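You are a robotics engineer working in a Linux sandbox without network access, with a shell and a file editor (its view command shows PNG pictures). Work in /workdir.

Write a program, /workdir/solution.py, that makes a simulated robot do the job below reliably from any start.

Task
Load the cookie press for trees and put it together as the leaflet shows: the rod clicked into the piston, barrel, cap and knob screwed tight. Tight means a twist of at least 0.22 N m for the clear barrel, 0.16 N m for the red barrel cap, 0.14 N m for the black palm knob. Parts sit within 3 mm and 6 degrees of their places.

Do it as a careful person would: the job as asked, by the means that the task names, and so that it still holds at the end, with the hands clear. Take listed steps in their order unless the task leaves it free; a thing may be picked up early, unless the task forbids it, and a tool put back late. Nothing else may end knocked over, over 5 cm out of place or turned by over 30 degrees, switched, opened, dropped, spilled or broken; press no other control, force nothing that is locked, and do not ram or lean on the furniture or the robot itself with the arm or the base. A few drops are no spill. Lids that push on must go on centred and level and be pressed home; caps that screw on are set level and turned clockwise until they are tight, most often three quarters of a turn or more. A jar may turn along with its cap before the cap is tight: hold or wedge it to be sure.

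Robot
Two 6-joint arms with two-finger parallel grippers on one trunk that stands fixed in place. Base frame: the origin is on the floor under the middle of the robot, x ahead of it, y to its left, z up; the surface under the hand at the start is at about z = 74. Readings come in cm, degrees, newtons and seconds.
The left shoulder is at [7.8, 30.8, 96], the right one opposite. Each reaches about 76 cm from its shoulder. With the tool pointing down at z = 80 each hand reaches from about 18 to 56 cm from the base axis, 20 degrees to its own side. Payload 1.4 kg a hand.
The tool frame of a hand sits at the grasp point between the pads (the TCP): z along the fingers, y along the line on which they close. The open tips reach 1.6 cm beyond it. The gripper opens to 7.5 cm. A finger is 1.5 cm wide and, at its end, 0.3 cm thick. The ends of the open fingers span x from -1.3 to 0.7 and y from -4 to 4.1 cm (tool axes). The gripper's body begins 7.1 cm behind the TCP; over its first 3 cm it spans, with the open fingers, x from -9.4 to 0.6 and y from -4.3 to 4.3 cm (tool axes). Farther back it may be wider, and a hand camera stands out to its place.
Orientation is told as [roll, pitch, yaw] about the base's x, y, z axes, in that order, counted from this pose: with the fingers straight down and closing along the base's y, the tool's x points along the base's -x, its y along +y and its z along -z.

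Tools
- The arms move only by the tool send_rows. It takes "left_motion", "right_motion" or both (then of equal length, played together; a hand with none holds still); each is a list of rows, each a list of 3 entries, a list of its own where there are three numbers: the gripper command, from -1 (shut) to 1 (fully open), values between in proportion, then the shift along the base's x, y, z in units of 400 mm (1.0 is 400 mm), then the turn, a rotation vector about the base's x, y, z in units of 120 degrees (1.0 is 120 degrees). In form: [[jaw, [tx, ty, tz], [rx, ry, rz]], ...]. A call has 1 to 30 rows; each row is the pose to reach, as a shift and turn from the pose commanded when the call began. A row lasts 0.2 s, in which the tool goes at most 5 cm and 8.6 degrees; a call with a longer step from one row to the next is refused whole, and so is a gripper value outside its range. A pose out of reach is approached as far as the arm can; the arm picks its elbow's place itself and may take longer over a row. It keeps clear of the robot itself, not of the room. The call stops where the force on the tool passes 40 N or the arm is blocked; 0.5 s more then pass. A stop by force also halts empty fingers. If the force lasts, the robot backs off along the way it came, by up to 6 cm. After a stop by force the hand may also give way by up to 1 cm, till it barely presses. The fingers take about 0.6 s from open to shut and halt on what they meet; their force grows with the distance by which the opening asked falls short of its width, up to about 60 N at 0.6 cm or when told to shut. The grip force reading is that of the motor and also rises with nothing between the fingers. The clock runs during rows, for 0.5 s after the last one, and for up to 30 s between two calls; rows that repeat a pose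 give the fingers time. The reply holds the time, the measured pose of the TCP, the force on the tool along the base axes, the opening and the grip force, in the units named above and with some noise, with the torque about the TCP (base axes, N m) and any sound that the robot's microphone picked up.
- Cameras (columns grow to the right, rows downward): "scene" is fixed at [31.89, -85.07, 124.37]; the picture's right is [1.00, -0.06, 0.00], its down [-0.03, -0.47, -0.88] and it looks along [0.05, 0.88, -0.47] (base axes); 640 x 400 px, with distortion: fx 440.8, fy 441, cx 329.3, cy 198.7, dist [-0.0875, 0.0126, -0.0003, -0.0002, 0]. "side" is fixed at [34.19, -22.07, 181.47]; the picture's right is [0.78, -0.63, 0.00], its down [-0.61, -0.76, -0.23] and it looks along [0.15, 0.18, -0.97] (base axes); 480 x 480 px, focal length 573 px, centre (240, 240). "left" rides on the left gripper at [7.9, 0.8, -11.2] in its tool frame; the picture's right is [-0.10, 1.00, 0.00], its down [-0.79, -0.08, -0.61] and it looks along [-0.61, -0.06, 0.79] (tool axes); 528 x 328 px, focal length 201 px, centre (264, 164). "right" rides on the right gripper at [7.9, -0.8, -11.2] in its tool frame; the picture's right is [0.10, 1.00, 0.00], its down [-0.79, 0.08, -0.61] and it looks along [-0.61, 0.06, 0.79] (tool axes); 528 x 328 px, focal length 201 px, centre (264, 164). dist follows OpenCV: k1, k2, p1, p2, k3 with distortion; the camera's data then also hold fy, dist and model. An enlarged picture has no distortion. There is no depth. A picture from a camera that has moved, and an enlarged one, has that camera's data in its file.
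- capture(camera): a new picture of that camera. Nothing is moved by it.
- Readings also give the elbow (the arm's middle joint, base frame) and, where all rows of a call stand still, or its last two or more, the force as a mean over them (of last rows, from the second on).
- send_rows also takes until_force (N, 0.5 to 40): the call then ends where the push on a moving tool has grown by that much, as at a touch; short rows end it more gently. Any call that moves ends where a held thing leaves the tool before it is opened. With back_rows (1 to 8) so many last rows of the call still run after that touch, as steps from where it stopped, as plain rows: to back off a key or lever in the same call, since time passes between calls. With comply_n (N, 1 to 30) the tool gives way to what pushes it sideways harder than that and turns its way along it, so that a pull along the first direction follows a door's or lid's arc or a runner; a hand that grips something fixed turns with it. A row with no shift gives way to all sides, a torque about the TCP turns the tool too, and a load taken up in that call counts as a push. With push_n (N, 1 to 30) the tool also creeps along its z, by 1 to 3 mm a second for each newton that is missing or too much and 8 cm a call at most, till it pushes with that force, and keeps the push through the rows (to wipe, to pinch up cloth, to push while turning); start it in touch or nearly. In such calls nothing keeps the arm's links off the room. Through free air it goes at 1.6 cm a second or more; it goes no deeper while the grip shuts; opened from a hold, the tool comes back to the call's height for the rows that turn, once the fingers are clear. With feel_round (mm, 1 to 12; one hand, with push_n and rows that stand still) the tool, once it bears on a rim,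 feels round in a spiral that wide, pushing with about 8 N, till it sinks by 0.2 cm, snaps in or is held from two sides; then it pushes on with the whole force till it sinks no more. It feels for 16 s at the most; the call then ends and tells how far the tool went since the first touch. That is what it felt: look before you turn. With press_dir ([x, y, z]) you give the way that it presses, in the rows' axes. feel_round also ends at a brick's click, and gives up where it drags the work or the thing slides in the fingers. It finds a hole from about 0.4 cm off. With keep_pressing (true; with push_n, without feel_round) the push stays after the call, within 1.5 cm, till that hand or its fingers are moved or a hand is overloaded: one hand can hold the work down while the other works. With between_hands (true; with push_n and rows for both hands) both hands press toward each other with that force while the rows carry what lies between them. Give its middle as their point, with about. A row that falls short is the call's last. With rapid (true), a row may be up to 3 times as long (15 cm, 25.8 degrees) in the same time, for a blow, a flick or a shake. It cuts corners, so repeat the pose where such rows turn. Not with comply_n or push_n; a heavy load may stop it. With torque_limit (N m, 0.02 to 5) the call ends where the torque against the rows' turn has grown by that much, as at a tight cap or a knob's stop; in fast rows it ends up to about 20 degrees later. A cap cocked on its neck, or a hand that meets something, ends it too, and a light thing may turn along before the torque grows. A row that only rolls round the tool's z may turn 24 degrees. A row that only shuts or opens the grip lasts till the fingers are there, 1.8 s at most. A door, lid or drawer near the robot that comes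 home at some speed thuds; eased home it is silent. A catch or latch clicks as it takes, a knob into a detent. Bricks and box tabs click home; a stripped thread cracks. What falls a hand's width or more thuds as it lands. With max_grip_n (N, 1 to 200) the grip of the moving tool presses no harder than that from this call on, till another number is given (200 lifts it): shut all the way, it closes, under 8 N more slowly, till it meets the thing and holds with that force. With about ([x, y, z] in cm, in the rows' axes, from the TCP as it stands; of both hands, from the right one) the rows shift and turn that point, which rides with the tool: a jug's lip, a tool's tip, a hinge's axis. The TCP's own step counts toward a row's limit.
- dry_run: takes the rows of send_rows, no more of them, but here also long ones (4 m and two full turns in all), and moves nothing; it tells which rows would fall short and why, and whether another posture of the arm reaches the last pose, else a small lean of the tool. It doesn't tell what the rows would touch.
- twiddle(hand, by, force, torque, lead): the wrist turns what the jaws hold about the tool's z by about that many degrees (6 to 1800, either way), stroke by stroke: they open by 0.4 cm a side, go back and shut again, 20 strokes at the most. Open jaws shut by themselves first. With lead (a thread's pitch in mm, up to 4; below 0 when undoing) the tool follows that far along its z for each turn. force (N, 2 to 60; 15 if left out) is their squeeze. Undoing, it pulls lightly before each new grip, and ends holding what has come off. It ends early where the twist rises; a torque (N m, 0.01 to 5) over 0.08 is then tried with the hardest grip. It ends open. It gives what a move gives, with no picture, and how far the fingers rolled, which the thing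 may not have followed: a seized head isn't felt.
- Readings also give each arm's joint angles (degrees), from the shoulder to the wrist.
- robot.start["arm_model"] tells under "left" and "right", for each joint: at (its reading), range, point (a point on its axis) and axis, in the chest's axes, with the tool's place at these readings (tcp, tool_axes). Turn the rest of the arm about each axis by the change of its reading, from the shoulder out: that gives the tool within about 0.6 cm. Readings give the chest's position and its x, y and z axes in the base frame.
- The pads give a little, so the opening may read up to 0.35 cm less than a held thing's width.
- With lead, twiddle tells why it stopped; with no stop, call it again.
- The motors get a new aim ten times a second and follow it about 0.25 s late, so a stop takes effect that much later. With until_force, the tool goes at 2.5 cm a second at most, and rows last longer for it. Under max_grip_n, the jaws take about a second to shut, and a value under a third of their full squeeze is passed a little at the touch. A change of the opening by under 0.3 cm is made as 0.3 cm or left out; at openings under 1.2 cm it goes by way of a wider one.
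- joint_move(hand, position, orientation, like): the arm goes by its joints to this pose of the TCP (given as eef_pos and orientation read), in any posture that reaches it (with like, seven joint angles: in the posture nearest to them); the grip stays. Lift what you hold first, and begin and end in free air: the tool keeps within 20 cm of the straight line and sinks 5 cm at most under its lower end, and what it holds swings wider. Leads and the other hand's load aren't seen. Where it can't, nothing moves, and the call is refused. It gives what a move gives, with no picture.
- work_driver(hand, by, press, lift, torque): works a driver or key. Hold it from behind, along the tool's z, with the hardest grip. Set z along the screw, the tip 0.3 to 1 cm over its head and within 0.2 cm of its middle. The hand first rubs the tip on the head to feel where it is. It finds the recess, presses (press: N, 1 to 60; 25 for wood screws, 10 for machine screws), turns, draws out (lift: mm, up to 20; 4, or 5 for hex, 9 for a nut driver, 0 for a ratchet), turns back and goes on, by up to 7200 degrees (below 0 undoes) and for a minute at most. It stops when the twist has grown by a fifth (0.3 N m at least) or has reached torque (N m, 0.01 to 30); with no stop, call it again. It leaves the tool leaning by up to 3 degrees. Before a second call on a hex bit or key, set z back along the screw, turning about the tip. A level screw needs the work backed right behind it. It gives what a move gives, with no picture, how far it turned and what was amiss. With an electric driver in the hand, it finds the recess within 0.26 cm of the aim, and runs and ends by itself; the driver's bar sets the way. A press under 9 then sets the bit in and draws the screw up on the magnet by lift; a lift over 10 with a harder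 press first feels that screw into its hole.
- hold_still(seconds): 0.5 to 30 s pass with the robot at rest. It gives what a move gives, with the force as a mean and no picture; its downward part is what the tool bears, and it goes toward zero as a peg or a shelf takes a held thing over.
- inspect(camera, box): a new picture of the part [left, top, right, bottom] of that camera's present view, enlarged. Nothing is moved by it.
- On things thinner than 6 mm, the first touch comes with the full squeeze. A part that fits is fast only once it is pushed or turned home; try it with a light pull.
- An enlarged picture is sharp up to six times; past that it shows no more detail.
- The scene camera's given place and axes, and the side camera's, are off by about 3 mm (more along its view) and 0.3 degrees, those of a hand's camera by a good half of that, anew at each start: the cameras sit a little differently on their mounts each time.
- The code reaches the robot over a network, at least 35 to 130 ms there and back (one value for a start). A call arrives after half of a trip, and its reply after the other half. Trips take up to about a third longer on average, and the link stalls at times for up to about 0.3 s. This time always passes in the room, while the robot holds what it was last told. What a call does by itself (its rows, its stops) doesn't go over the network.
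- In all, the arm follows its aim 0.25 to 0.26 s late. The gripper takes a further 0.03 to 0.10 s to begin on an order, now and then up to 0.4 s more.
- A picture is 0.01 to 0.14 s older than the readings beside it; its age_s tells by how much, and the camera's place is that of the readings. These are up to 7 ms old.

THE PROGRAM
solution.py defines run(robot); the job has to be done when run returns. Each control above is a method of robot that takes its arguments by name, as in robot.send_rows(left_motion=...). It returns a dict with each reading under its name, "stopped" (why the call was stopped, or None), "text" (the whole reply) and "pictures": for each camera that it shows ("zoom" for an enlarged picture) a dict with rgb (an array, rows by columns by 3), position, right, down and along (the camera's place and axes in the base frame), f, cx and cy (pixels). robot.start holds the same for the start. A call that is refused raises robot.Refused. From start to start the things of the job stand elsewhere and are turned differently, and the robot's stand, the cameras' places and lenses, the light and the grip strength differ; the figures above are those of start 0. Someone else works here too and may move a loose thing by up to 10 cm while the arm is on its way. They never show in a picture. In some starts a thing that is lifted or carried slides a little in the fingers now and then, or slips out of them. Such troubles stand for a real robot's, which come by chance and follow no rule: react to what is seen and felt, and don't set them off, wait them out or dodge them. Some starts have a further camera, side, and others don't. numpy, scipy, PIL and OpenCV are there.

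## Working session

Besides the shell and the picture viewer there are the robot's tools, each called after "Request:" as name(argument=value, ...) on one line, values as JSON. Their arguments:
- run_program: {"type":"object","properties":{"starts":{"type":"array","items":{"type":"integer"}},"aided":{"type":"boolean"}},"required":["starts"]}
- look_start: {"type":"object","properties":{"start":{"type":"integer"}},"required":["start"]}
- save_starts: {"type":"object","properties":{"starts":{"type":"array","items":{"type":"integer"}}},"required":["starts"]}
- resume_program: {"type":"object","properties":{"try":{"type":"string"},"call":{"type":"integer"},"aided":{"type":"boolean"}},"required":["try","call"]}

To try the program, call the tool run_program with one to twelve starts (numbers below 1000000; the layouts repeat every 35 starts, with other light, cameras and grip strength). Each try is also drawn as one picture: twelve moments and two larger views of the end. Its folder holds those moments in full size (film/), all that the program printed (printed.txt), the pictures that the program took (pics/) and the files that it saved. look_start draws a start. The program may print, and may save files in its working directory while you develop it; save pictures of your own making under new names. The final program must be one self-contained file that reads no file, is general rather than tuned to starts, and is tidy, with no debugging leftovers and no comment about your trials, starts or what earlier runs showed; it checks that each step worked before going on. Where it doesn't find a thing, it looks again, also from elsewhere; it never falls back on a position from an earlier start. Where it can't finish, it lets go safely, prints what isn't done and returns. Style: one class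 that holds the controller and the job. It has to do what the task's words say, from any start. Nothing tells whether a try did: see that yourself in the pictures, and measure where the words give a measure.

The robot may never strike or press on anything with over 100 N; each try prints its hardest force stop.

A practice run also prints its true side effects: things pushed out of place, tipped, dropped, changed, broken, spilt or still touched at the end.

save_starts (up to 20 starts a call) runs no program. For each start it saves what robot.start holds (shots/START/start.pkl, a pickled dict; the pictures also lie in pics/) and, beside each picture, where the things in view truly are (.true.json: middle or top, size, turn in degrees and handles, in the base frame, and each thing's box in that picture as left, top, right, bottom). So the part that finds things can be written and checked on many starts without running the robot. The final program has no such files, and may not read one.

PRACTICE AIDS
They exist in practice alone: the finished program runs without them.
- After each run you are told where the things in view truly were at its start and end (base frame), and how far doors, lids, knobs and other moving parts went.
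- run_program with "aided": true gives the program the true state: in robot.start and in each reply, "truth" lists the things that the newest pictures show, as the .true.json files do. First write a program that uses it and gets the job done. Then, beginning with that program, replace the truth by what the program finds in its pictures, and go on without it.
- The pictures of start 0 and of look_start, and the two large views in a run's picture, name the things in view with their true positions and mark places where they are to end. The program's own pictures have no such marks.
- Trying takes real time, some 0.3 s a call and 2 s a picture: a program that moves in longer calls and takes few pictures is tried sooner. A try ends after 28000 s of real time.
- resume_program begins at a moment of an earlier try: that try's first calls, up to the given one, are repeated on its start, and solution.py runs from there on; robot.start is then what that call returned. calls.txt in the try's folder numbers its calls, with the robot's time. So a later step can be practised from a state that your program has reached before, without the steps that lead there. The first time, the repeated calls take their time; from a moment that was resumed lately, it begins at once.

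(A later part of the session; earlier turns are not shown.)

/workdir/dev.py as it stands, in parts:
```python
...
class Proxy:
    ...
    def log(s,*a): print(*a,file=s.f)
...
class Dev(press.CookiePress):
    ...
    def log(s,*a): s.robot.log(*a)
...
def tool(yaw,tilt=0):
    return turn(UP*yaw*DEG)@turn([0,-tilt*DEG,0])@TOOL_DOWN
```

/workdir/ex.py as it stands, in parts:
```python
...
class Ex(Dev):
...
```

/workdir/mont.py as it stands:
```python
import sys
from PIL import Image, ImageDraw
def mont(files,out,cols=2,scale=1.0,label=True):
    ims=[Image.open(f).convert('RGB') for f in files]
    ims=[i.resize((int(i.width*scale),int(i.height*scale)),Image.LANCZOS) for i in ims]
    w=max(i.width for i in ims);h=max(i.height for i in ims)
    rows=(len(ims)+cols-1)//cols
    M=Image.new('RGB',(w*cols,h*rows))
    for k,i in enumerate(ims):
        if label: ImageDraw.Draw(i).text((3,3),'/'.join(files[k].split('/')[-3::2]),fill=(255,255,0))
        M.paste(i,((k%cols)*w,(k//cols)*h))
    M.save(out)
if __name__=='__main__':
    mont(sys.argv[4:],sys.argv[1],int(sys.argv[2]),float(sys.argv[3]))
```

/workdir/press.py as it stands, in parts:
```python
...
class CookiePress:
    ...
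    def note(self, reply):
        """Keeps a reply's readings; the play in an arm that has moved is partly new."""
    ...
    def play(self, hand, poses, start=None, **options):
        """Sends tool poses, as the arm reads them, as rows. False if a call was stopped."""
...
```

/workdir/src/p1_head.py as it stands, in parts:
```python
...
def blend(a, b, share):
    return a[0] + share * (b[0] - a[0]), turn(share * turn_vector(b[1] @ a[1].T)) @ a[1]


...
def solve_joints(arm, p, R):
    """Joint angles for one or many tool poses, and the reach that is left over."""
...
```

```bash
cd /workdir; grep -v " none " runs/009_start0/log.txt | tail -n +14| cut -c1-220; python mont.py v/a.png 4 0.75 $(ls runs/009_start0/ov/* | tail -n 20)
```

```text
  @2 right knob sup 0.88 sur 1 d[ 0.   -0.05 -0.04] r[0.06 0.05 0.02] knob c[ 49.4  -21.63  75.45] tilt 0.0 true [49.4, -21.6, 75.4] tilt 0 yaw 46.0 0.02s
  @2 right barrel sup 0.76 sur 3 d[ 0.05 -0.02 -0.  ] r[ 0.03 -0.01  0.03] barrel c[48.33 10.79 76.59] tilt 90.0 true [48.3, 10.8, 76.6] tilt 90 yaw 106.0 0.03s
#3 t3 send r n7 j1.00 d[ -0.22 -20.49  -2.74]  p [28.37, -37.81, 99.76] F [-0.3, 0.7, -0.3] T [-0.05, -0.03, -0.05] w 7.5 g 0.0  
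    TEXT []
#4 t6 send l n12 j1.00 d[ 10.18 -11.46 -11.87]  p [39.3, 30.89, 84.23] F [2.5, -1.3, 0.4] T [0.02, 0.06, 0.04] w 7.5 g 0.1  
    TEXT []
  @5 left  disc sup 0.72 sur 2 d[ 0.11 -0.06 -0.18] r[-0.48 -0.1  -0.03] disc c[39.01 31.02 76.32] tilt 0.0 true [39.0, 31.0, 76.3] tilt 0 yaw -90.0 0.08s
  @6 left  heart sup 0.82 sur 7 d[-0.06 -0.01  0.11] r[-0.5   0.44 -0.35] heart c[39.02 22.49 76.37] tilt 0.0 true [39.0, 22.5, 76.3] tilt 0 yaw -90.0 0.07s
#7 t8 send l n2 j0.68 d[0. 0. 0.]  p [39.17, 30.75, 84.05] F [2.2, -0.4, -0.7] T [0.01, 0.02, -0.02] w 6.29 g 0.0  
    TEXT []
#8 t9 send l n4 j0.68 d[ 0.06  0.01 -4.92]  p [39.36, 30.8, 79.42] F [-0.1, 0.1, 1.0] T [0.01, 0.01, 0.02] w 6.29 g 0.1  
    TEXT []
  @9 left  disc sup 0.79 sur 1 d[-0.01 -0.   -0.06] r[-0.13 -0.01  0.  ] disc c[39.01 31.03 76.31] tilt 0.0 true [39.0, 31.0, 76.3] tilt 0 yaw -90.0 0.06s
#10 t11 send l n5 j0.68 d[-0.12 -0.01 -0.74]  p [39.24, 30.75, 78.54] F [-0.4, -1.1, 0.2] T [-0.04, 0.0, -0.02] w 6.29 g 0.1  
    TEXT []
#11 t12 send l n5 j0.68 d[-0.    0.04  0.14]  p [39.18, 30.72, 78.69] F [0.2, -0.6, 1.0] T [0.01, -0.02, 0.0] w 6.29 g 0.1  
    TEXT []
#12 t14 send l n5 j0.68 d[ 0.06  0.07 -0.01]  p [39.11, 30.73, 78.62] F [-1.0, -0.1, 0.7] T [0.01, -0.01, -0.01] w 6.29 g 0.1  
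    TEXT []
  @13 left  disc sup 0.79 sur 0 d[-0.01 -0.02 -0.02] r[-0.05 -0.   -0.  ] disc c[39.01 31.03 76.31] tilt 0.0 true [39.0, 31.0, 76.3] tilt 0 yaw -90.0 0.06s
#14 t16 send l n5 j0.68 d[ 0.02 -0.03 -0.89]  p [39.19, 30.74, 77.82] F [1.3, -0.3, 0.9] T [0.01, 0.02, 0.01] w 6.29 g 0.1  
    TEXT []
  @15 left  disc sup 0.80 sur 0 d[ 0.03 -0.    0.01] r[-0.05  0.01 -0.01] disc c[39.01 31.03 76.31] tilt 0.0 true [39.0, 31.0, 76.3] tilt 0 yaw -90.0 0.07s
tool [39.03 31.07 77.85] [39.01 31.03 77.86]
#17 t18 send l n2 j-1.00 d[0. 0. 0.] {'max_grip_n': 20} p [39.13, 30.75, 77.67] F [1.9, -0.2, -0.2] T [0.0, 0.0, -0.04] w 4.95 g 16.7  
    TEXT []
#18 t19 send l n2 j-1.00 d[0. 0. 0.]  p [39.13, 30.76, 77.67] F [0.9, -0.4, 1.4] T [-0.01, 0.04, 0.03] w 4.95 g 16.8  
    TEXT []
  @19 left  disc sup 0.85 sur 3 d[-0.21 -0.14 -0.03] r[-0.11 -0.04 -0.  ] disc c[38.9  30.98 76.32] tilt 0.2 true [38.9, 30.9, 76.4] tilt 0 yaw -90.0 0.06s
   in hand disc [-0.07 -0.11  1.52] axis [ 0. -0. -1.]
#20 t20 send l n5 j-1.00 d[ 0.03 -0.    5.03]  p [38.98, 30.8, 82.36] F [4.2, -0.2, -1.7] T [-0.01, -0.01, 0.03] w 4.95 g 17.3  
    TEXT []
  @21 left  disc sup 0.79 sur 1 d[ 0.   -0.01 -0.  ] r[ 0.18 -0.15 -0.  ] disc c[38.76 30.99 81.01] tilt 0.1 true [38.8, 31.0, 81.0] tilt 0 yaw -90.0 0.06s
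   in hand disc [-0.07 -0.11  1.53] axis [ 0.   -0.01 -1.  ]
   in hand disc [-0.07 -0.11  1.53] axis [ 0.   -0.01 -1.  ]
CHECKPOINT disc_held call 21
#22 t25 send l n20 j-1.00 d[  4.25 -30.18  -0.06]  p [43.32, 0.61, 82.57] F [1.3, -1.6, -1.2] T [0.08, 0.0, 0.01] w 4.95 g 17.2  
    TEXT []
  @23 left  disc sup 0.83 sur 1 d[-0. -0.  0.] r[-0.03  0.1   0.  ] disc c[43.32  0.28 80.77] tilt 0.4 true [43.0, 0.4, 80.6] tilt 1 yaw -60.0 0.07s
  @24 left  ring sup 0.73 sur 2 d[ 0.19 -0.1   0.23] r[-0.5   0.05  0.  ] ring c[47.36 -2.64 75.3 ] tilt 0.0 true [47.3, -2.7, 75.3] tilt 0 yaw -17.0 0.06s
  @25 scene ring sup 0.92 sur 1 d[-0.07 -0.24  0.1 ] r[ 0.04 -0.1   0.04] ring c[47.36 -2.64 75.3 ] tilt 0.0 true [47.3, -2.7, 75.3] tilt 0 yaw -17.0 0.08s
#26 t27 send l n4 j-1.00 d[ 0.71 -0.35 -3.6 ]  p [43.38, 0.54, 82.6] F [-0.9, 0.9, -0.2] T [-0.01, 0.01, 0.0] w 4.95 g 17.3  
    TEXT []
  @27 left  disc sup 0.86 sur 0 d[-0. -0.  0.] r[-0.01  0.03  0.  ] disc c[43.26  0.24 80.66] tilt 0.7 true [43.2, 0.2, 80.8] tilt 1 yaw -60.0 0.05s
  @28 left  ring sup 0.66 sur 1 d[-0.07 -0.04 -0.06] r[-0.04  0.01 -0.02] ring c[47.36 -2.64 75.3 ] tilt 0.0 true [47.3, -2.7, 75.3] tilt 0 yaw -17.0 0.04s
#29 t28 send l n5 j-1.00 d[ 0.63 -0.21 -4.06]  p [43.94, 0.2, 78.53] F [1.4, -1.9, 0.9] T [-0.01, -0.06, -0.01] w 4.95 g 17.3  
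    TEXT []
#30 t30 send l n5 j-1.00 d[0.07 0.13 0.01]  p [44.0, 0.43, 78.57] F [-0.9, 0.8, 1.2] T [0.02, 0.01, 0.09] w 4.95 g 17.2  
    TEXT []
#31 t32 send l n5 j-1.00 d[ 0.01 -0.1  -0.03]  p [44.09, 0.3, 78.61] F [0.7, -1.0, 0.3] T [-0.05, 0.02, -0.01] w 4.95 g 17.7  
    TEXT []
  @32 left  disc sup 0.74 sur 5 d[-0.01  0.    0.01] r[-0.17 -0.16 -0.02] disc c[43.99  0.02 76.72] tilt 0.5 true [43.9, -0.1, 76.8] tilt 2 yaw -60.0 0.05s
  @33 left  ring sup 0.72 sur 2 d[0.06 0.04 0.  ] r[-0.19  0.23  0.07] ring c[47.36 -2.64 75.3 ] tilt 0.0 true [47.3, -2.7, 75.3] tilt 0 yaw -17.0 0.06s
#34 t34 send l n5 j-1.00 d[-0.08  0.15 -0.08]  p [44.12, 0.36, 78.75] F [1.6, -0.5, -1.2] T [0.02, 0.04, -0.02] w 4.95 g 17.0  
    TEXT []
#35 t35 send l n5 j-1.00 d[-0.11  0.09 -0.22]  p [43.84, 0.6, 78.43] F [-2.6, 0.1, 0.7] T [-0.02, 0.01, -0.01] w 4.95 g 17.3  
    TEXT []
#36 t37 send l n5 j-1.00 d[ 0.17 -0.15  0.1 ]  p [44.01, 0.37, 78.4] F [1.8, -1.5, 1.3] T [-0.07, 0.04, 0.01] w 4.95 g 17.8  
    TEXT []
  @37 left  disc sup 0.39 sur 3 REJECT d[-0.01  0.01  0.02] r[-0.01 -0.12  0.02] disc c[43.84  0.09 76.52] tilt 0.2 true [43.7, 0.1, 76.6] tilt 7 yaw -60.0 0.05s
  @38 left  ring sup 0.62 sur 1 d[ 0.04 -0.05  0.04] r[-0.19  0.1   0.  ] ring c[47.36 -2.64 75.3 ] tilt 0.0 true [47.3, -2.7, 75.3] tilt 0 yaw -17.0 0.07s
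off [-3.58  2.77  2.32]
CHECKPOINT disc_over call 38
#39 t39 send l n6 j-1.00 d[ 0.01 -0.01 -0.9 ] {'until_force': 4} p [44.15, 0.08, 78.79] F [-0.2, 0.7, 0.0] T [0.0, 0.01, -0.02] w 4.95 g 17.8 stopped in row 4 (left hand): the force on the tool changed by as much as was 
    TEXT ["stopped in row 4 (left hand): the force on the tool changed by as much as was asked; the commanded pose now lies on the row's line, as far along as the tool got"]
  @40 left  disc sup 0.38 sur 3 REJECT d[-0.01  0.01  0.01] r[-0.03 -0.12  0.01] disc c[43.93 -0.13 76.88] tilt 1.0 true [43.8, 0.0, 77.0] tilt 8 yaw -60.0 0.06s
off [-3.43  2.51  2.73]
#42 t40 send l n2 j0.52 d[0. 0. 0.]  p [44.12, 0.12, 78.64] F [-2.2, 1.4, 1.0] T [-0.05, -0.01, 0.02] w 5.65 g 0.1  
    TEXT []
#43 t41 send l n4 j0.52 d[-0.48  0.39  3.87]  p [43.45, 0.62, 82.19] F [0.8, -1.1, -0.5] T [-0.01, 0.08, -0.02] w 5.65 g 0.0  
    TEXT []
  @44 left  disc sup 0.58 sur 3 d[-0.25  0.02  0.  ] r[ 0.04  0.47 -0.04] disc c[47.29 -2.64 75.35] tilt 0.2 true [42.5, 0.9, 74.1] tilt 0 yaw -58.0 0.06s
  @45 left  ring sup 0.66 sur 4 d[ 0.05 -0.13  0.06] r[-0.19 -0.09 -0.02] ring c[47.39 -2.67 75.3 ] tilt 0.0 true [47.3, -2.7, 75.3] tilt 0 yaw -17.0 0.07s
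CHECKPOINT disc_in call 45
```

View /workdir/v/a.png

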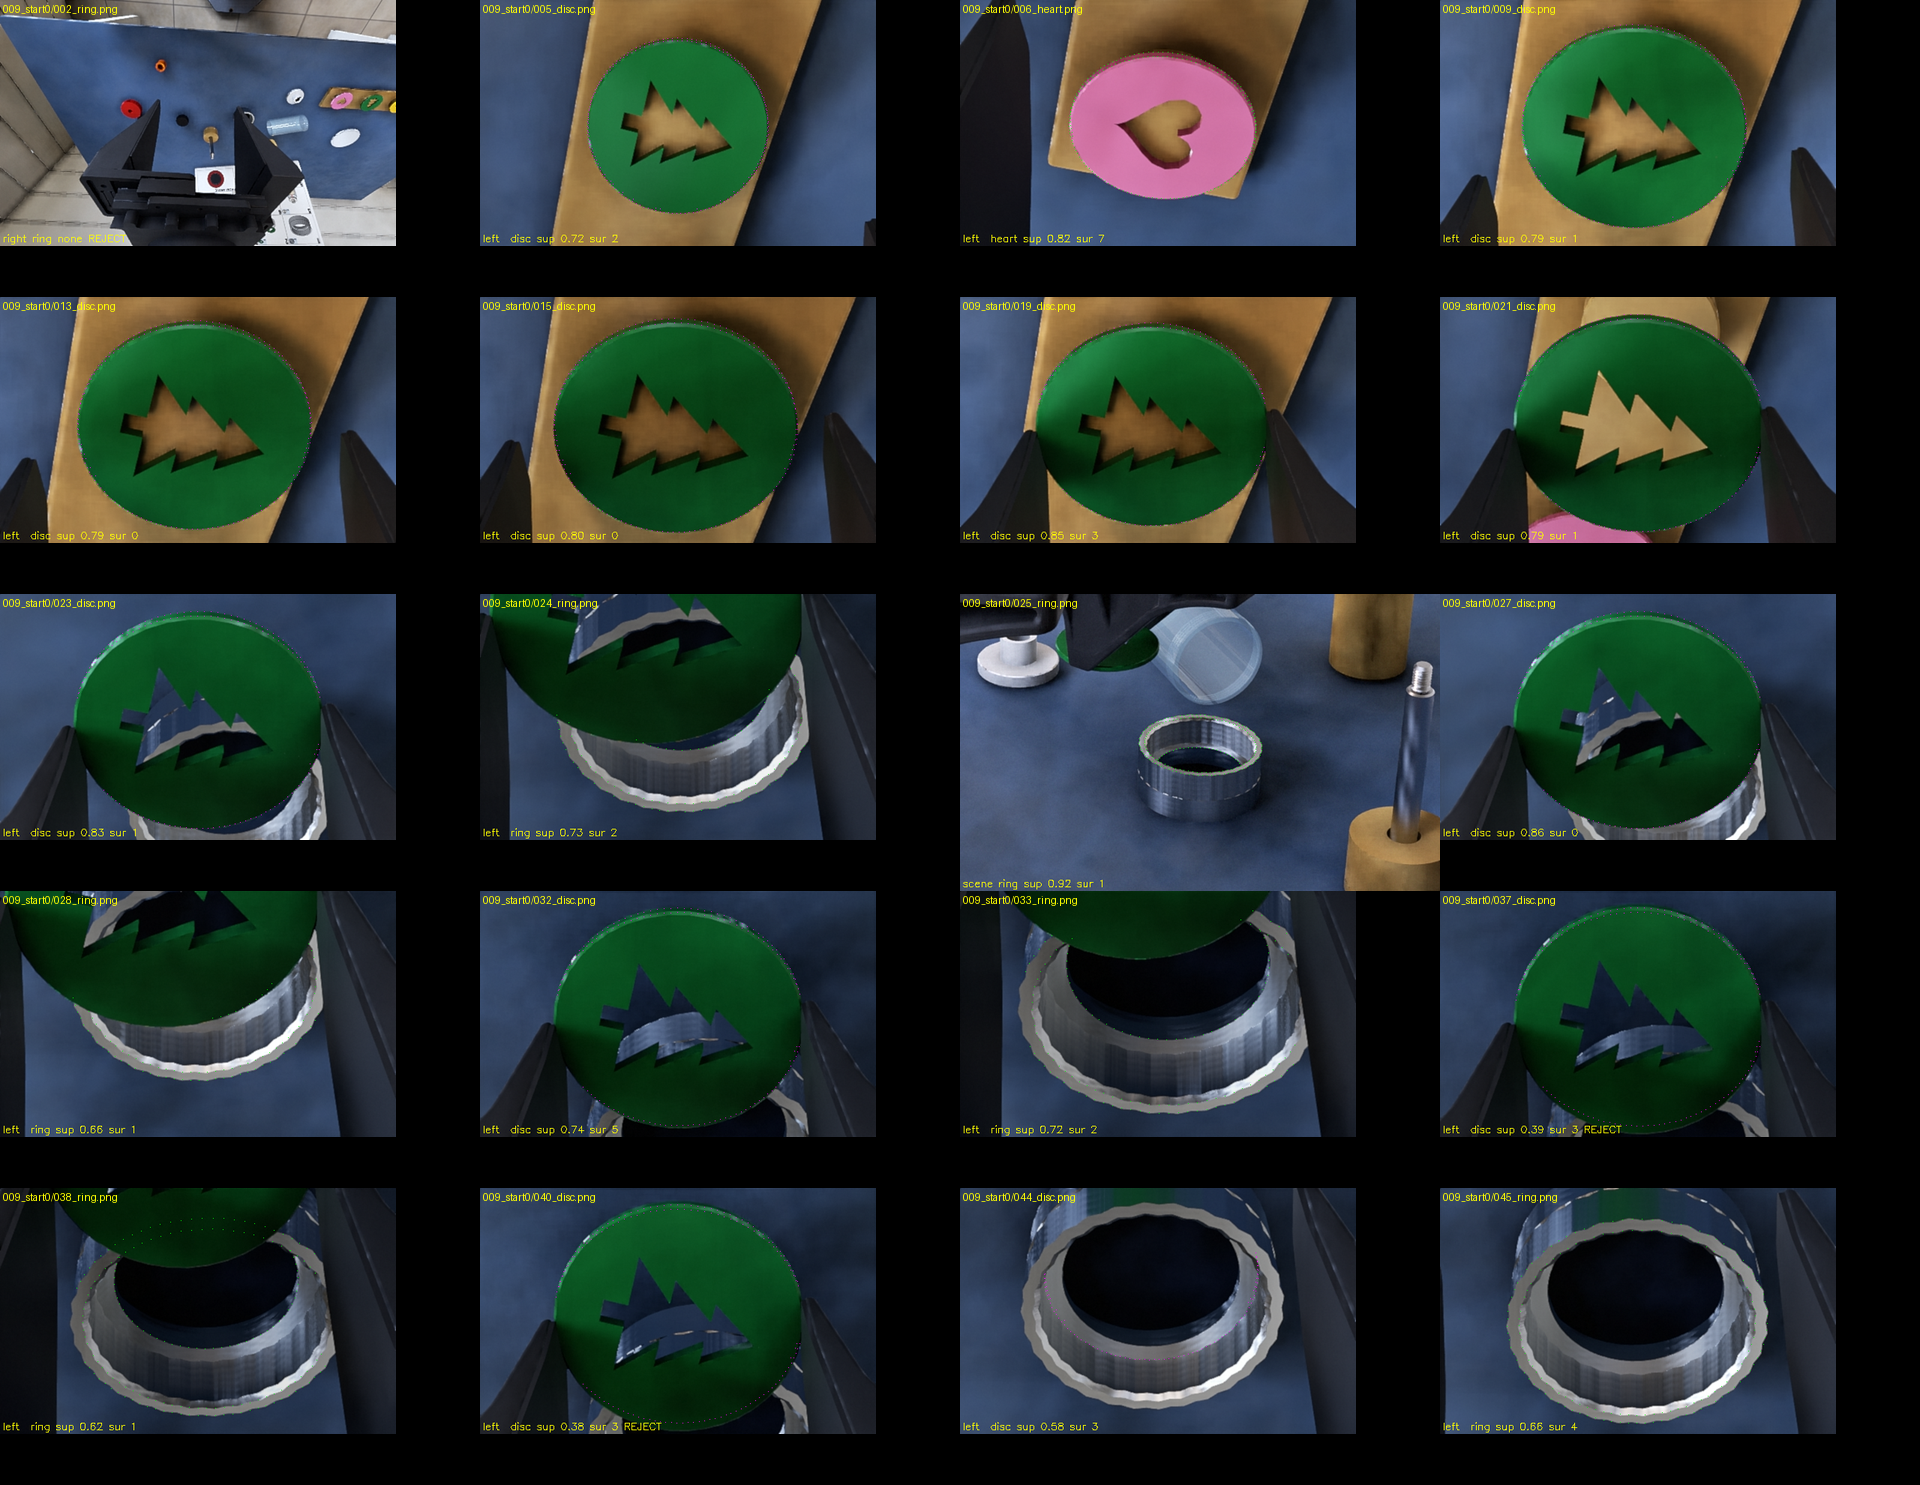

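```bash
cd /workdir; cat > solution.py <<'E'
import sys; sys.path.insert(0,'/workdir')
from ex import *
def run(robot):
    s=Ex(robot); h='left'; arm=s.arms[h]
    cmd=[arm.read]; out=[]
    def rec(tag):
        q=solve_joints(arm,*cmd[0])[0]
        s.log('   >>',tag,'t %.1f'%s.reading['time_s'],'err',(arm.read[0]-cmd[0][0])*10,'joint',(arm.angles-q)/DEG,'F',arm.force)
    def go(p,R=None,n=4,tag='',holds=3):
        goal=(np.array(p,float),tool(-50) if R is None else R)
        s.play(h,[blend(cmd[0],goal,(k+1)/n) for k in range(n)],cmd[0]); cmd[0]=goal; rec(tag)
        for k in range(holds):
            s.note(s.robot.hold_still(seconds=.5 if k<2 else 2)); rec('   hold')
    go([30,20,100],n=12,tag='up'); 
    c=np.array([30,2,98.])
    go(c,n=6,tag='to site')
    for d in ([0,0,-3],[0,0,3],[0,0,-3],[2,0,0],[-2,0,0],[0,2,0],[0,-2,0]):
        c=c+d; go(c,tag=str(d))
    for d in [[.1,0,0]]*5+[[-.1,0,0]]*5+[[0,.1,0]]*4+[[0,0,-.1]]*4:
        c=c+d; go(c,n=1,tag=str(d),holds=1)
    for k in range(6):
        go(c+[0,0,2],tag='up2',holds=0); go(c,tag='down2',holds=1)
E
```

```text
(no output)
```

Request:
run_program(starts=[0,13], aided=true)

```text
start 0: the program ran to its end; ended at 113 s after 90 calls; force stops 0; side effects: none; picture: runs/010_start0/film.png
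truly, at the start (base frame, cm): foot ring middle [47.3, -2.7, 75.3], turned -17.0 degrees; green tree disc middle [39.0, 31.0, 76.3], turned -90.0 degrees; dough log middle [58.7, 9.8, 77.8], turned 96.0 degrees; white piston middle [39.5, 10.5, 75.1], turned 33.0 degrees; orange stop collar middle [33.0, -26.9, 75.2], turned 61.0 degrees; clear barrel middle [48.3, 10.8, 76.6], turned 106.0 degrees; steel rod middle [55.0, -12.0, 80.1], turned -90.0 degrees; red barrel cap middle [46.9, -37.3, 75.0], turned -166.0 degrees; black palm knob middle [49.4, -21.6, 75.4], turned 46.0 degrees; yellow star disc middle [39.0, 39.5, 76.3], turned -90.0 degrees; pink heart disc middle [39.0, 22.5, 76.3], turned -90.0 degrees; white coaster middle [54.0, 35.0, 74.3], turned -90.0 degrees
truly, at the end (base frame, cm): foot ring middle [47.3, -2.7, 75.3], turned -17.0 degrees; green tree disc middle [39.0, 31.0, 76.3], turned -90.0 degrees; dough log middle [58.7, 9.8, 77.8], turned 96.0 degrees; white piston middle [39.5, 10.5, 75.1], turned 33.0 degrees; orange stop collar middle [33.0, -26.9, 75.2], turned 61.0 degrees; clear barrel middle [48.3, 10.8, 76.6], turned 106.0 degrees; steel rod middle [55.0, -12.0, 80.1], turned -90.0 degrees; red barrel cap middle [46.9, -37.3, 75.0], turned -166.0 degrees; black palm knob middle [49.4, -21.6, 75.4], turned 46.0 degrees; pink heart disc middle [39.0, 22.5, 76.3], turned -90.0 degrees; yellow star disc middle [39.0, 39.5, 76.3], turned -90.0 degrees

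start 13: the program ran to its end; ended at 113 s after 90 calls; force stops 0; side effects: none; picture: runs/010_start13/film.png
truly, at the start (base frame, cm): foot ring middle [39.6, -7.9, 75.3], turned 87.0 degrees; green tree disc middle [34.0, 20.5, 76.3], turned -87.0 degrees; dough log middle [63.2, 22.4, 77.8], turned -72.0 degrees; white piston middle [27.9, 2.6, 75.1], turned -22.0 degrees; orange stop collar middle [30.3, -38.7, 75.2], turned 109.0 degrees; clear barrel middle [50.2, 7.5, 76.6], turned -179.0 degrees; steel rod middle [50.0, -22.0, 80.1], turned -90.0 degrees; red barrel cap middle [46.4, -29.7, 75.0], turned -117.0 degrees; black palm knob middle [52.8, -14.3, 75.4], turned 23.0 degrees; pink heart disc middle [34.0, 12.5, 76.3], turned -90.0 degrees; yellow star disc middle [34.0, 29.5, 76.3], turned -90.0 degrees; white coaster middle [49.0, 25.0, 74.3], turned -90.0 degrees
truly, at the end (base frame, cm): foot ring middle [39.6, -7.9, 75.3], turned 87.0 degrees; green tree disc middle [34.0, 20.5, 76.3], turned -87.0 degrees; dough log middle [63.2, 22.4, 77.8], turned -72.0 degrees; white piston middle [27.9, 2.6, 75.1], turned -22.0 degrees; orange stop collar middle [30.3, -38.7, 75.2], turned 109.0 degrees; clear barrel middle [50.2, 7.5, 76.6], turned -179.0 degrees; steel rod middle [50.0, -22.0, 80.1], turned -90.0 degrees; red barrel cap middle [46.4, -29.7, 75.0], turned -117.0 degrees; black palm knob middle [52.8, -14.3, 75.4], turned 23.0 degrees; pink heart disc middle [34.0, 12.5, 76.3], turned -90.0 degrees; yellow star disc middle [34.0, 29.5, 76.3], turned -90.0 degrees; white coaster middle [49.0, 25.0, 74.3], turned -90.0 degrees
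```

```bash
cd /workdir; grep ">>" runs/010_start0/log.txt | cut -c7-130; echo; grep ">>" runs/010_start13/log.txt | cut -c7-130 | tail -n +9 | head -28
```

```text
up t 3.0 err [-0.5  0.6 -0.3] joint [ 0.15 -0.5   0.55 -0.42 -0.16  0.15] F [-3.1  2.2 -1.2]
   hold t 4.1 err [-0.3  0.7 -0.2] joint [ 0.18 -0.46  0.49 -0.39 -0.16  0.18] F [-0.6  1.1 -0.2]
   hold t 5.1 err [-0.3  0.6 -0.2] joint [ 0.17 -0.45  0.48 -0.39 -0.16  0.17] F [-0.6  0.5 -0.8]
   hold t 7.7 err [-0.3  0.6 -0.2] joint [ 0.17 -0.45  0.48 -0.39 -0.16  0.17] F [-1.3  0.9 -1.2]
to site t 9.5 err [-0.7 -0.6  0.4] joint [ 0.01 -0.21  0.21 -0.19 -0.4   0.21] F [-3.9  5.3 -3. ]
   hold t 10.6 err [-0.4 -0.8  0.5] joint [ 0.03 -0.22  0.19 -0.26 -0.4   0.23] F [-0.8  2.  -0.9]
   hold t 11.7 err [-0.4 -0.8  0.5] joint [ 0.03 -0.22  0.19 -0.26 -0.4   0.23] F [-1.5  0.5 -1.2]
   hold t 14.2 err [-0.4 -0.8  0.5] joint [ 0.03 -0.22  0.19 -0.26 -0.4   0.23] F [-1.6  2.  -0.6]
[0, 0, -3] t 15.6 err [-0.7  0.1 -1.1] joint [ 0.07  0.3  -0.14  0.25 -0.39  0.27] F [-1.8  2.2 -1.1]
   hold t 16.7 err [-0.8  0.1 -1. ] joint [ 0.06  0.28 -0.14  0.26 -0.39  0.26] F [ 0.3 -0.8 -0.1]
   hold t 17.8 err [-0.8  0.1 -1. ] joint [ 0.06  0.28 -0.14  0.26 -0.39  0.26] F [ 0.3 -0.2  0.7]
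   hold t 20.3 err [-0.8  0.1 -0.9] joint [ 0.06  0.28 -0.16  0.29 -0.39  0.26] F [ 0.3 -1.1 -1.2]
[0, 0, 3] t 21.7 err [-0.2  0.4  1.9] joint [ 0.17 -0.27 -0.05  0.12 -0.4   0.27] F [-2.2  2.1 -1.7]
   hold t 22.8 err [-0.2  0.3  2. ] joint [ 0.16 -0.36  0.05  0.01 -0.4   0.26] F [-1.4  1.4 -0.6]
   hold t 23.9 err [-0.2  0.3  2. ] joint [ 0.16 -0.36  0.05  0.01 -0.4   0.26] F [-0.9  0.7  0.5]
   hold t 26.4 err [-0.2  0.3  2. ] joint [ 0.16 -0.36  0.05  0.01 -0.4   0.26] F [-1.3  1.5 -0.9]
[0, 0, -3] t 27.8 err [-0.6 -0.3 -1. ] joint [ 0.05  0.17 -0.01  0.04 -0.4   0.25] F [ 0.6 -1.2  1.3]
   hold t 28.9 err [-0.6 -0.3 -1. ] joint [ 0.05  0.17 -0.01  0.04 -0.4   0.25] F [ 1.  -0.7  0. ]
   hold t 30.0 err [-0.6 -0.2 -1. ] joint [ 0.06  0.15  0.02  0.03 -0.4   0.26] F [ 0.5 -0.2  0. ]
   hold t 32.5 err [-0.7 -0.2 -1. ] joint [ 0.05  0.14  0.05  0.02 -0.4   0.25] F [ 0.8 -1.1  1. ]
[2, 0, 0] t 33.9 err [-1.1 -1.1  0.8] joint [-0.1  -0.18  0.08 -0.08 -0.31  0.  ] F [-2.6  1.9 -0.1]
   hold t 35.0 err [-1.1 -1.2  0.9] joint [-0.11 -0.28  0.19 -0.2  -0.31 -0.01] F [-1.3  1.2  0. ]
   hold t 36.1 err [-1.  -1.2  0.9] joint [-0.1  -0.26  0.16 -0.19 -0.31  0.  ] F [-0.6  0.7  0.3]
   hold t 38.6 err [-1.  -1.2  0.9] joint [-0.1  -0.26  0.16 -0.19 -0.31  0.  ] F [-0.7  1.5  0.1]
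[-2, 0, 0] t 40.1 err [-0.7 -0.4 -1.1] joint [ 0.03  0.39 -0.29  0.3  -0.39  0.23] F [ 1.7 -1.7  1.1]
   hold t 41.2 err [-0.7 -0.3 -1.3] joint [ 0.04  0.37 -0.22  0.25 -0.39  0.24] F [ 1.8 -2.   0.9]
   hold t 42.2 err [-0.7 -0.3 -1.2] joint [ 0.04  0.37 -0.24  0.27 -0.39  0.24] F [-0.3 -0.9  0. ]
   hold t 44.8 err [-0.7 -0.3 -1.2] joint [ 0.04  0.37 -0.24  0.27 -0.39  0.24] F [ 1.3 -0.9 -0.3]
[0, 2, 0] t 46.2 err [-1.1 -1.  -1. ] joint [-0.09  0.32 -0.21  0.19 -0.29 -0.09] F [ 2.9 -2.  -0.2]
   hold t 47.3 err [-1.2 -1.1 -1.3] joint [-0.12  0.43 -0.28  0.26 -0.28 -0.12] F [ 1.1 -2.5  0.6]
   hold t 48.3 err [-1.2 -1.1 -1.3] joint [-0.12  0.43 -0.28  0.26 -0.28 -0.12] F [ 0.3 -0.7 -0.5]
   hold t 50.9 err [-1.1 -1.1 -1.3] joint [-0.11  0.45 -0.3   0.27 -0.28 -0.11] F [ 0.3 -0.4 -0.5]
[0, -2, 0] t 52.3 err [-0.1  0.5  2. ] joint [ 0.14 -0.31 -0.    0.12 -0.3   0.34] F [-0.9  1.8 -0.1]
   hold t 53.4 err [0.  0.5 2.1] joint [ 0.15 -0.4   0.1   0.01 -0.3   0.35] F [-0.9  1.6 -1.1]
   hold t 54.4 err [0.  0.5 2.1] joint [ 0.15 -0.4   0.1   0.01 -0.3   0.35] F [-0.9  1.4 -0.3]
   hold t 57.0 err [0.  0.4 2.1] joint [ 0.14 -0.39  0.07  0.02 -0.3   0.34] F [-0.6  1.   0.5]
[0.1, 0, 0] t 57.8 err [-0.3  0.   1.8] joint [ 0.07 -0.25 -0.05  0.11 -0.3   0.27] F [-0.7  1.6 -0.5]
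   hold t 58.9 err [-0.3  0.   1.8] joint [ 0.07 -0.25 -0.05  0.11 -0.3   0.27] F [-0.6  2.4 -0.5]
[0.1, 0, 0] t 59.7 err [-0.8 -0.5  1.6] joint [-0.03 -0.24 -0.03  0.07 -0.3   0.17] F [-1.2  1.4 -0.4]
   hold t 60.7 err [-0.8 -0.5  1.6] joint [-0.03 -0.24 -0.03  0.07 -0.3   0.17] F [-1.2  0.9 -0.6]
[0.1, 0, 0] t 61.5 err [-0.9 -0.4  1.5] joint [-0.02 -0.28  0.06  0.02 -0.3   0.08] F [-1.   1.2 -1. ]
   hold t 62.6 err [-0.9 -0.4  1.5] joint [-0.02 -0.28  0.06  0.02 -0.3   0.08] F [-1.   0.8 -0.7]
[0.1, 0, 0] t 63.4 err [-1.3 -0.7  1.4] joint [-0.09 -0.29  0.1  -0.01 -0.3   0.01] F [-0.7  1.3 -0.1]
   hold t 64.5 err [-1.3 -0.7  1.4] joint [-0.09 -0.29  0.1  -0.01 -0.3   0.01] F [-0.1  1.2 -0.7]
[0.1, 0, 0] t 65.2 err [-1.4 -0.9  1.2] joint [-0.12 -0.38  0.27 -0.18 -0.31 -0.02] F [-0.2  1.3  0.4]
   hold t 66.3 err [-1.4 -1.   1.3] joint [-0.12 -0.36  0.21 -0.15 -0.31 -0.02] F [-2.4  0.9 -0.6]
[-0.1, 0, 0] t 67.1 err [-0.4 -1.   1.3] joint [-0.02 -0.18 -0.06 -0.05 -0.31  0.08] F [-0.6  0.7 -0.9]
   hold t 68.2 err [-0.3 -1.   1.3] joint [-0.01 -0.16 -0.09 -0.04 -0.31  0.09] F [-0.6  0.2  0.4]
[-0.1, 0, 0] t 69.0 err [ 0.3 -1.3  1.3] joint [ 0.03 -0.   -0.34  0.05 -0.31  0.13] F [-0.1 -0.6  0. ]
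   hold t 70.0 err [ 0.3 -1.3  1.3] joint [ 0.03 -0.   -0.34  0.05 -0.31  0.13] F [ 0.9 -0.8  0.8]
[-0.1, 0, 0] t 70.8 err [ 0.3 -1.3  0.7] joint [ 0.01  0.21 -0.51  0.2  -0.3   0.21] F [ 0.9 -1.2 -0.5]
   hold t 71.9 err [ 0.2 -1.2  0.7] joint [ 0.01  0.18 -0.45  0.18 -0.3   0.21] F [ 0.8 -1.4 -0.3]
[-0.1, 0, 0] t 72.7 err [ 0.1 -0.5 -1. ] joint [ 0.06  0.33 -0.26  0.13 -0.3   0.26] F [ 1.3 -1.4  0.8]
   hold t 73.7 err [ 0.1 -0.4 -1.1] joint [ 0.07  0.31 -0.2   0.09 -0.3   0.27] F [ 0.3 -1.3  0. ]
[-0.1, 0, 0] t 74.5 err [ 0.   0.7 -1.4] joint [ 0.16  0.18  0.09  0.04 -0.3   0.36] F [ 1.4 -0.6  0.3]
   hold t 75.6 err [ 0.   0.7 -1.5] joint [ 0.16  0.18  0.11  0.01 -0.3   0.36] F [ 0.7 -1.4  0.5]
[0, 0.1, 0] t 76.3 err [ 0.  -0.3 -1.5] joint [ 0.07  0.38 -0.2   0.12 -0.3   0.27] F [ 1.  -1.4  0. ]
   hold t 77.5 err [ 0.  -0.3 -1.5] joint [ 0.07  0.38 -0.2   0.12 -0.3   0.27] F [ 1.9 -1.5 -0.4]
[0, 0.1, 0] t 78.2 err [-0.2 -0.3 -1.9] joint [ 0.05  0.45 -0.2   0.15 -0.29  0.25] F [ 1.2 -0.8 -0.3]
   hold t 79.3 err [ 0.  -0.1 -1.9] joint [ 0.1   0.45 -0.19  0.15 -0.29  0.2 ] F [ 1.  -0.6  0.5]
[0, 0.1, 0] t 80.1 err [-0.5 -0.6 -1.4] joint [ 0.    0.35 -0.18  0.13 -0.3   0.1 ] F [ 1.9 -2.4  1.2]
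   hold t 81.2 err [-0.3 -0.5 -1.5] joint [ 0.03  0.37 -0.18  0.11 -0.29  0.13] F [ 0.3 -1.7 -0.2]
[0, 0.1, 0] t 81.9 err [-0.7 -0.3 -2.3] joint [ 0.01  0.37  0.03  0.01 -0.29  0.11] F [ 0.7 -1.7  0.5]
   hold t 83.0 err [-0.7 -0.3 -2.4] joint [ 0.01  0.37  0.05 -0.01 -0.29  0.11] F [ 0.8 -1.8 -0.5]
[0, 0, -0.1] t 83.8 err [-1.1 -0.1 -2.1] joint [-0.02  0.37 -0.01  0.14 -0.29  0.08] F [ 1.1 -1.4  0.1]
   hold t 84.9 err [-1.2 -0.  -2.1] joint [-0.02  0.33  0.05  0.12 -0.29  0.08] F [ 0.9 -1.7 -0.7]
[0, 0, -0.1] t 85.6 err [-1.1  0.1 -1.8] joint [ 0.    0.23  0.13  0.05 -0.29  0.1 ] F [ 1.5 -1.7  0.5]
   hold t 86.7 err [-1.1  0.2 -1.9] joint [ 0.01  0.21  0.18  0.02 -0.29  0.11] F [ 1.8 -1.4 -0.1]
[0, 0, -0.1] t 87.5 err [-0.6 -0.3 -1.2] joint [ 0.02  0.28 -0.11  0.13 -0.29  0.12] F [-1.3  1.2  0. ]
   hold t 88.6 err [-0.9 -0.4 -1. ] joint [-0.02  0.25 -0.11  0.16 -0.29  0.08] F [ 1.2 -1.1 -0.3]
[0, 0, -0.1] t 89.3 err [-0.8 -1.2  0.1] joint [-0.09  0.21 -0.33  0.23 -0.3   0.11] F [ 2.9 -3.7  1.8]
   hold t 90.4 err [-0.5 -0.9 -0.1] joint [-0.03  0.31 -0.42  0.32 -0.3   0.07] F [ 0.3 -0.8  0.8]
up2 t 91.8 err [-1.  -1.4 -1.1] joint [-0.13  0.09  0.11 -0.2  -0.3   0.07] F [-1.7  2.3  0.2]
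down2 t 93.2 err [-0.7 -0.8 -1.7] joint [-0.04  0.26  0.03 -0.08 -0.3   0.06] F [ 0.4 -0.3  1.2]
   hold t 94.3 err [-0.6 -0.7 -1.5] joint [-0.02  0.25 -0.02 -0.03 -0.3   0.08] F [-0.3 -0.9 -0.3]
up2 t 95.6 err [-1.1  0.1 -2.2] joint [ 0.   -0.03  0.59 -0.35 -0.3   0.1 ] F [-0.4  0.7 -0.3]
down2 t 97.0 err [-0.8 -0.8  0.3] joint [-0.05  0.13 -0.26  0.23 -0.3   0.05] F [ 1.  -1.1  0. ]
   hold t 98.1 err [-0.9 -0.7  0.3] joint [-0.06  0.1  -0.2   0.21 -0.3   0.14] F [ 0.2 -0.7  0.7]
up2 t 99.5 err [-0.8  0.4 -1.4] joint [ 0.06 -0.14  0.55 -0.31 -0.3   0.16] F [ 0.1 -0.5 -0.9]
down2 t 100.9 err [-0.8 -0.   0.2] joint [ 0.02  0.09 -0.14  0.26 -0.3   0.12] F [ 1.7 -2.3  0.9]
   hold t 102.0 err [-1.  -0.1  0.2] joint [-0.01  0.07 -0.12  0.25 -0.3   0.09] F [-0.2 -1.4 -0.4]
up2 t 103.3 err [-1.1  0.3 -1.3] joint [ 0.02 -0.17  0.57 -0.3  -0.3   0.12] F [-0.6  1.2  0.1]
down2 t 104.7 err [-1.6 -0.5  0.2] joint [-0.12 -0.06  0.06  0.1  -0.3   0.08] F [ 3.2 -2.7  1.3]
   hold t 105.8 err [-1.3 -0.   0.1] joint [-0.03  0.    0.01  0.19 -0.3   0.07] F [ 2.1 -1.6  0.4]
up2 t 107.2 err [-1.   0.3 -1.5] joint [ 0.03 -0.15  0.6  -0.34 -0.3   0.13] F [-0.4  1.1 -0.8]
down2 t 108.5 err [-1.3 -0.  -0.2] joint [-0.04 -0.1   0.23 -0.01 -0.3   0.16] F [ 0.7 -1.1  0.8]
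   hold t 109.6 err [-1.4 -0.  -0.1] joint [-0.04 -0.12  0.23 -0.   -0.3   0.06] F [ 0.8 -1.3  0.4]
up2 t 111.0 err [-0.9 -0.4 -0. ] joint [-0.02 -0.18  0.27 -0.18 -0.3   0.08] F [-1.5  1.7 -0.8]
down2 t 112.4 err [ 0.4 -1.6  1.9] joint [ 0.01  0.06 -0.58  0.22 -0.31  0.11] F [-0.7 -1.1  0.5]
   hold t 113.4 err [ 0.3 -1.6  2. ] joint [-0.    0.05 -0.58  0.24 -0.31  0.1 ] F [0.5 0.7 0.3]

[0, 0, -3] t 15.6 err [-0.7 -0.1 -0.7] joint [-0.04  0.33 -0.29  0.36 -0.1  -0.04] F [ 4.  -4.6  2. ]
   hold t 16.7 err [-1.   0.3 -1.3] joint [-0.04  0.42 -0.25  0.43 -0.09 -0.04] F [ 1.  -0.5  1.1]
   hold t 17.7 err [-1.   0.3 -1.3] joint [-0.04  0.42 -0.25  0.43 -0.09 -0.04] F [ 1.1 -0.2  0.5]
   hold t 20.3 err [-1.   0.3 -1.3] joint [-0.04  0.42 -0.25  0.43 -0.09 -0.04] F [ 1.7 -0.8  0.3]
[0, 0, 3] t 21.7 err [-0.5  0.   0.8] joint [-0.01 -0.06 -0.09  0.15 -0.1  -0.01] F [-1.8  2.4 -1.2]
   hold t 22.7 err [-0.3  0.   0.9] joint [ 0.01 -0.13 -0.02  0.05 -0.1   0.01] F [-1.2  1.5 -0.9]
   hold t 23.9 err [-0.3  0.   0.9] joint [ 0.01 -0.13 -0.02  0.05 -0.1   0.01] F [-0.2  1.7 -0.9]
   hold t 26.4 err [-0.3 -0.1  0.9] joint [ 0.   -0.11 -0.05  0.06 -0.1   0.  ] F [-1.4  1.2 -1.1]
[0, 0, -3] t 27.8 err [-0.9  0.  -2.4] joint [-0.06  0.49 -0.11  0.22 -0.09 -0.06] F [ 2.3 -1.6  0.8]
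   hold t 28.9 err [-1.   0.1 -2.3] joint [-0.06  0.56 -0.23  0.37 -0.09 -0.06] F [ 0.4 -1.6 -0.3]
   hold t 29.9 err [-1.   0.1 -2.3] joint [-0.06  0.56 -0.23  0.37 -0.09 -0.06] F [ 1.5 -1.7  0.7]
   hold t 32.5 err [-1.   0.1 -2.3] joint [-0.06  0.56 -0.23  0.37 -0.09 -0.06] F [ 1.2 -1.   0.5]
[2, 0, 0] t 33.9 err [-1.3 -0.5  0.2] joint [-0.17 -0.25  0.35 -0.19 -0.   -0.17] F [-1.2  1.5 -0.5]
   hold t 34.9 err [-1.3 -0.6  0.3] joint [-0.18 -0.35  0.46 -0.31 -0.01 -0.18] F [-1.   0.9 -0.9]
   hold t 36.0 err [-1.3 -0.6  0.3] joint [-0.18 -0.35  0.46 -0.31 -0.01 -0.18] F [-1.2  0.8 -0.8]
   hold t 38.5 err [-1.3 -0.5  0.3] joint [-0.16 -0.37  0.49 -0.32 -0.01 -0.26] F [-1.1  1.2 -1.4]
[-2, 0, 0] t 39.9 err [ 0.3  0.  -1.8] joint [ 0.07  0.69 -0.57  0.48 -0.09  0.07] F [ 1.4 -1.1  0.8]
   hold t 41.0 err [ 0.4  0.1 -2. ] joint [ 0.09  0.69 -0.52  0.43 -0.09  0.09] F [ 1.4 -0.2  0.4]
   hold t 42.0 err [ 0.4  0.1 -2. ] joint [ 0.09  0.69 -0.52  0.43 -0.09  0.09] F [ 1.  -0.9  0.5]
   hold t 44.6 err [ 0.3  0.1 -1.9] joint [ 0.08  0.67 -0.51  0.44 -0.09  0.08] F [ 1.  -1.   0.1]
[0, 2, 0] t 46.0 err [-1.3 -1.3 -1.9] joint [-0.22  0.65 -0.44  0.39 -0.08 -0.32] F [ 1.6 -1.7  1.1]
   hold t 47.0 err [-1.4 -1.3 -1.9] joint [-0.23  0.63 -0.41  0.38 -0.08 -0.33] F [ 1.1 -1.   1.1]
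   hold t 48.1 err [-1.4 -1.3 -1.9] joint [-0.23  0.63 -0.41  0.38 -0.08 -0.33] F [ 0.7  0.1 -0.1]
   hold t 50.7 err [-1.4 -1.2 -1.9] joint [-0.22  0.62 -0.39  0.37 -0.08 -0.32] F [ 1.1 -2.   0.4]
[0, -2, 0] t 52.1 err [0.6 0.1 0.3] joint [ 0.11 -0.02 -0.05 -0.03 -0.1   0.11] F [-0.9  1.   0.1]
   hold t 53.1 err [0.7 0.1 0.4] joint [ 0.12 -0.01 -0.1   0.01 -0.1   0.12] F [-0.2  0.4 -0.4]
   hold t 54.2 err [0.7 0.1 0.4] joint [ 0.12 -0.01 -0.1   0.01 -0.1   0.12] F [-0.7  0.5 -0.4]
   hold t 56.8 err [0.6 0.  0.4] joint [ 0.1  -0.   -0.1   0.01 -0.1   0.1 ] F [-0.5  1.7 -0.2]
```

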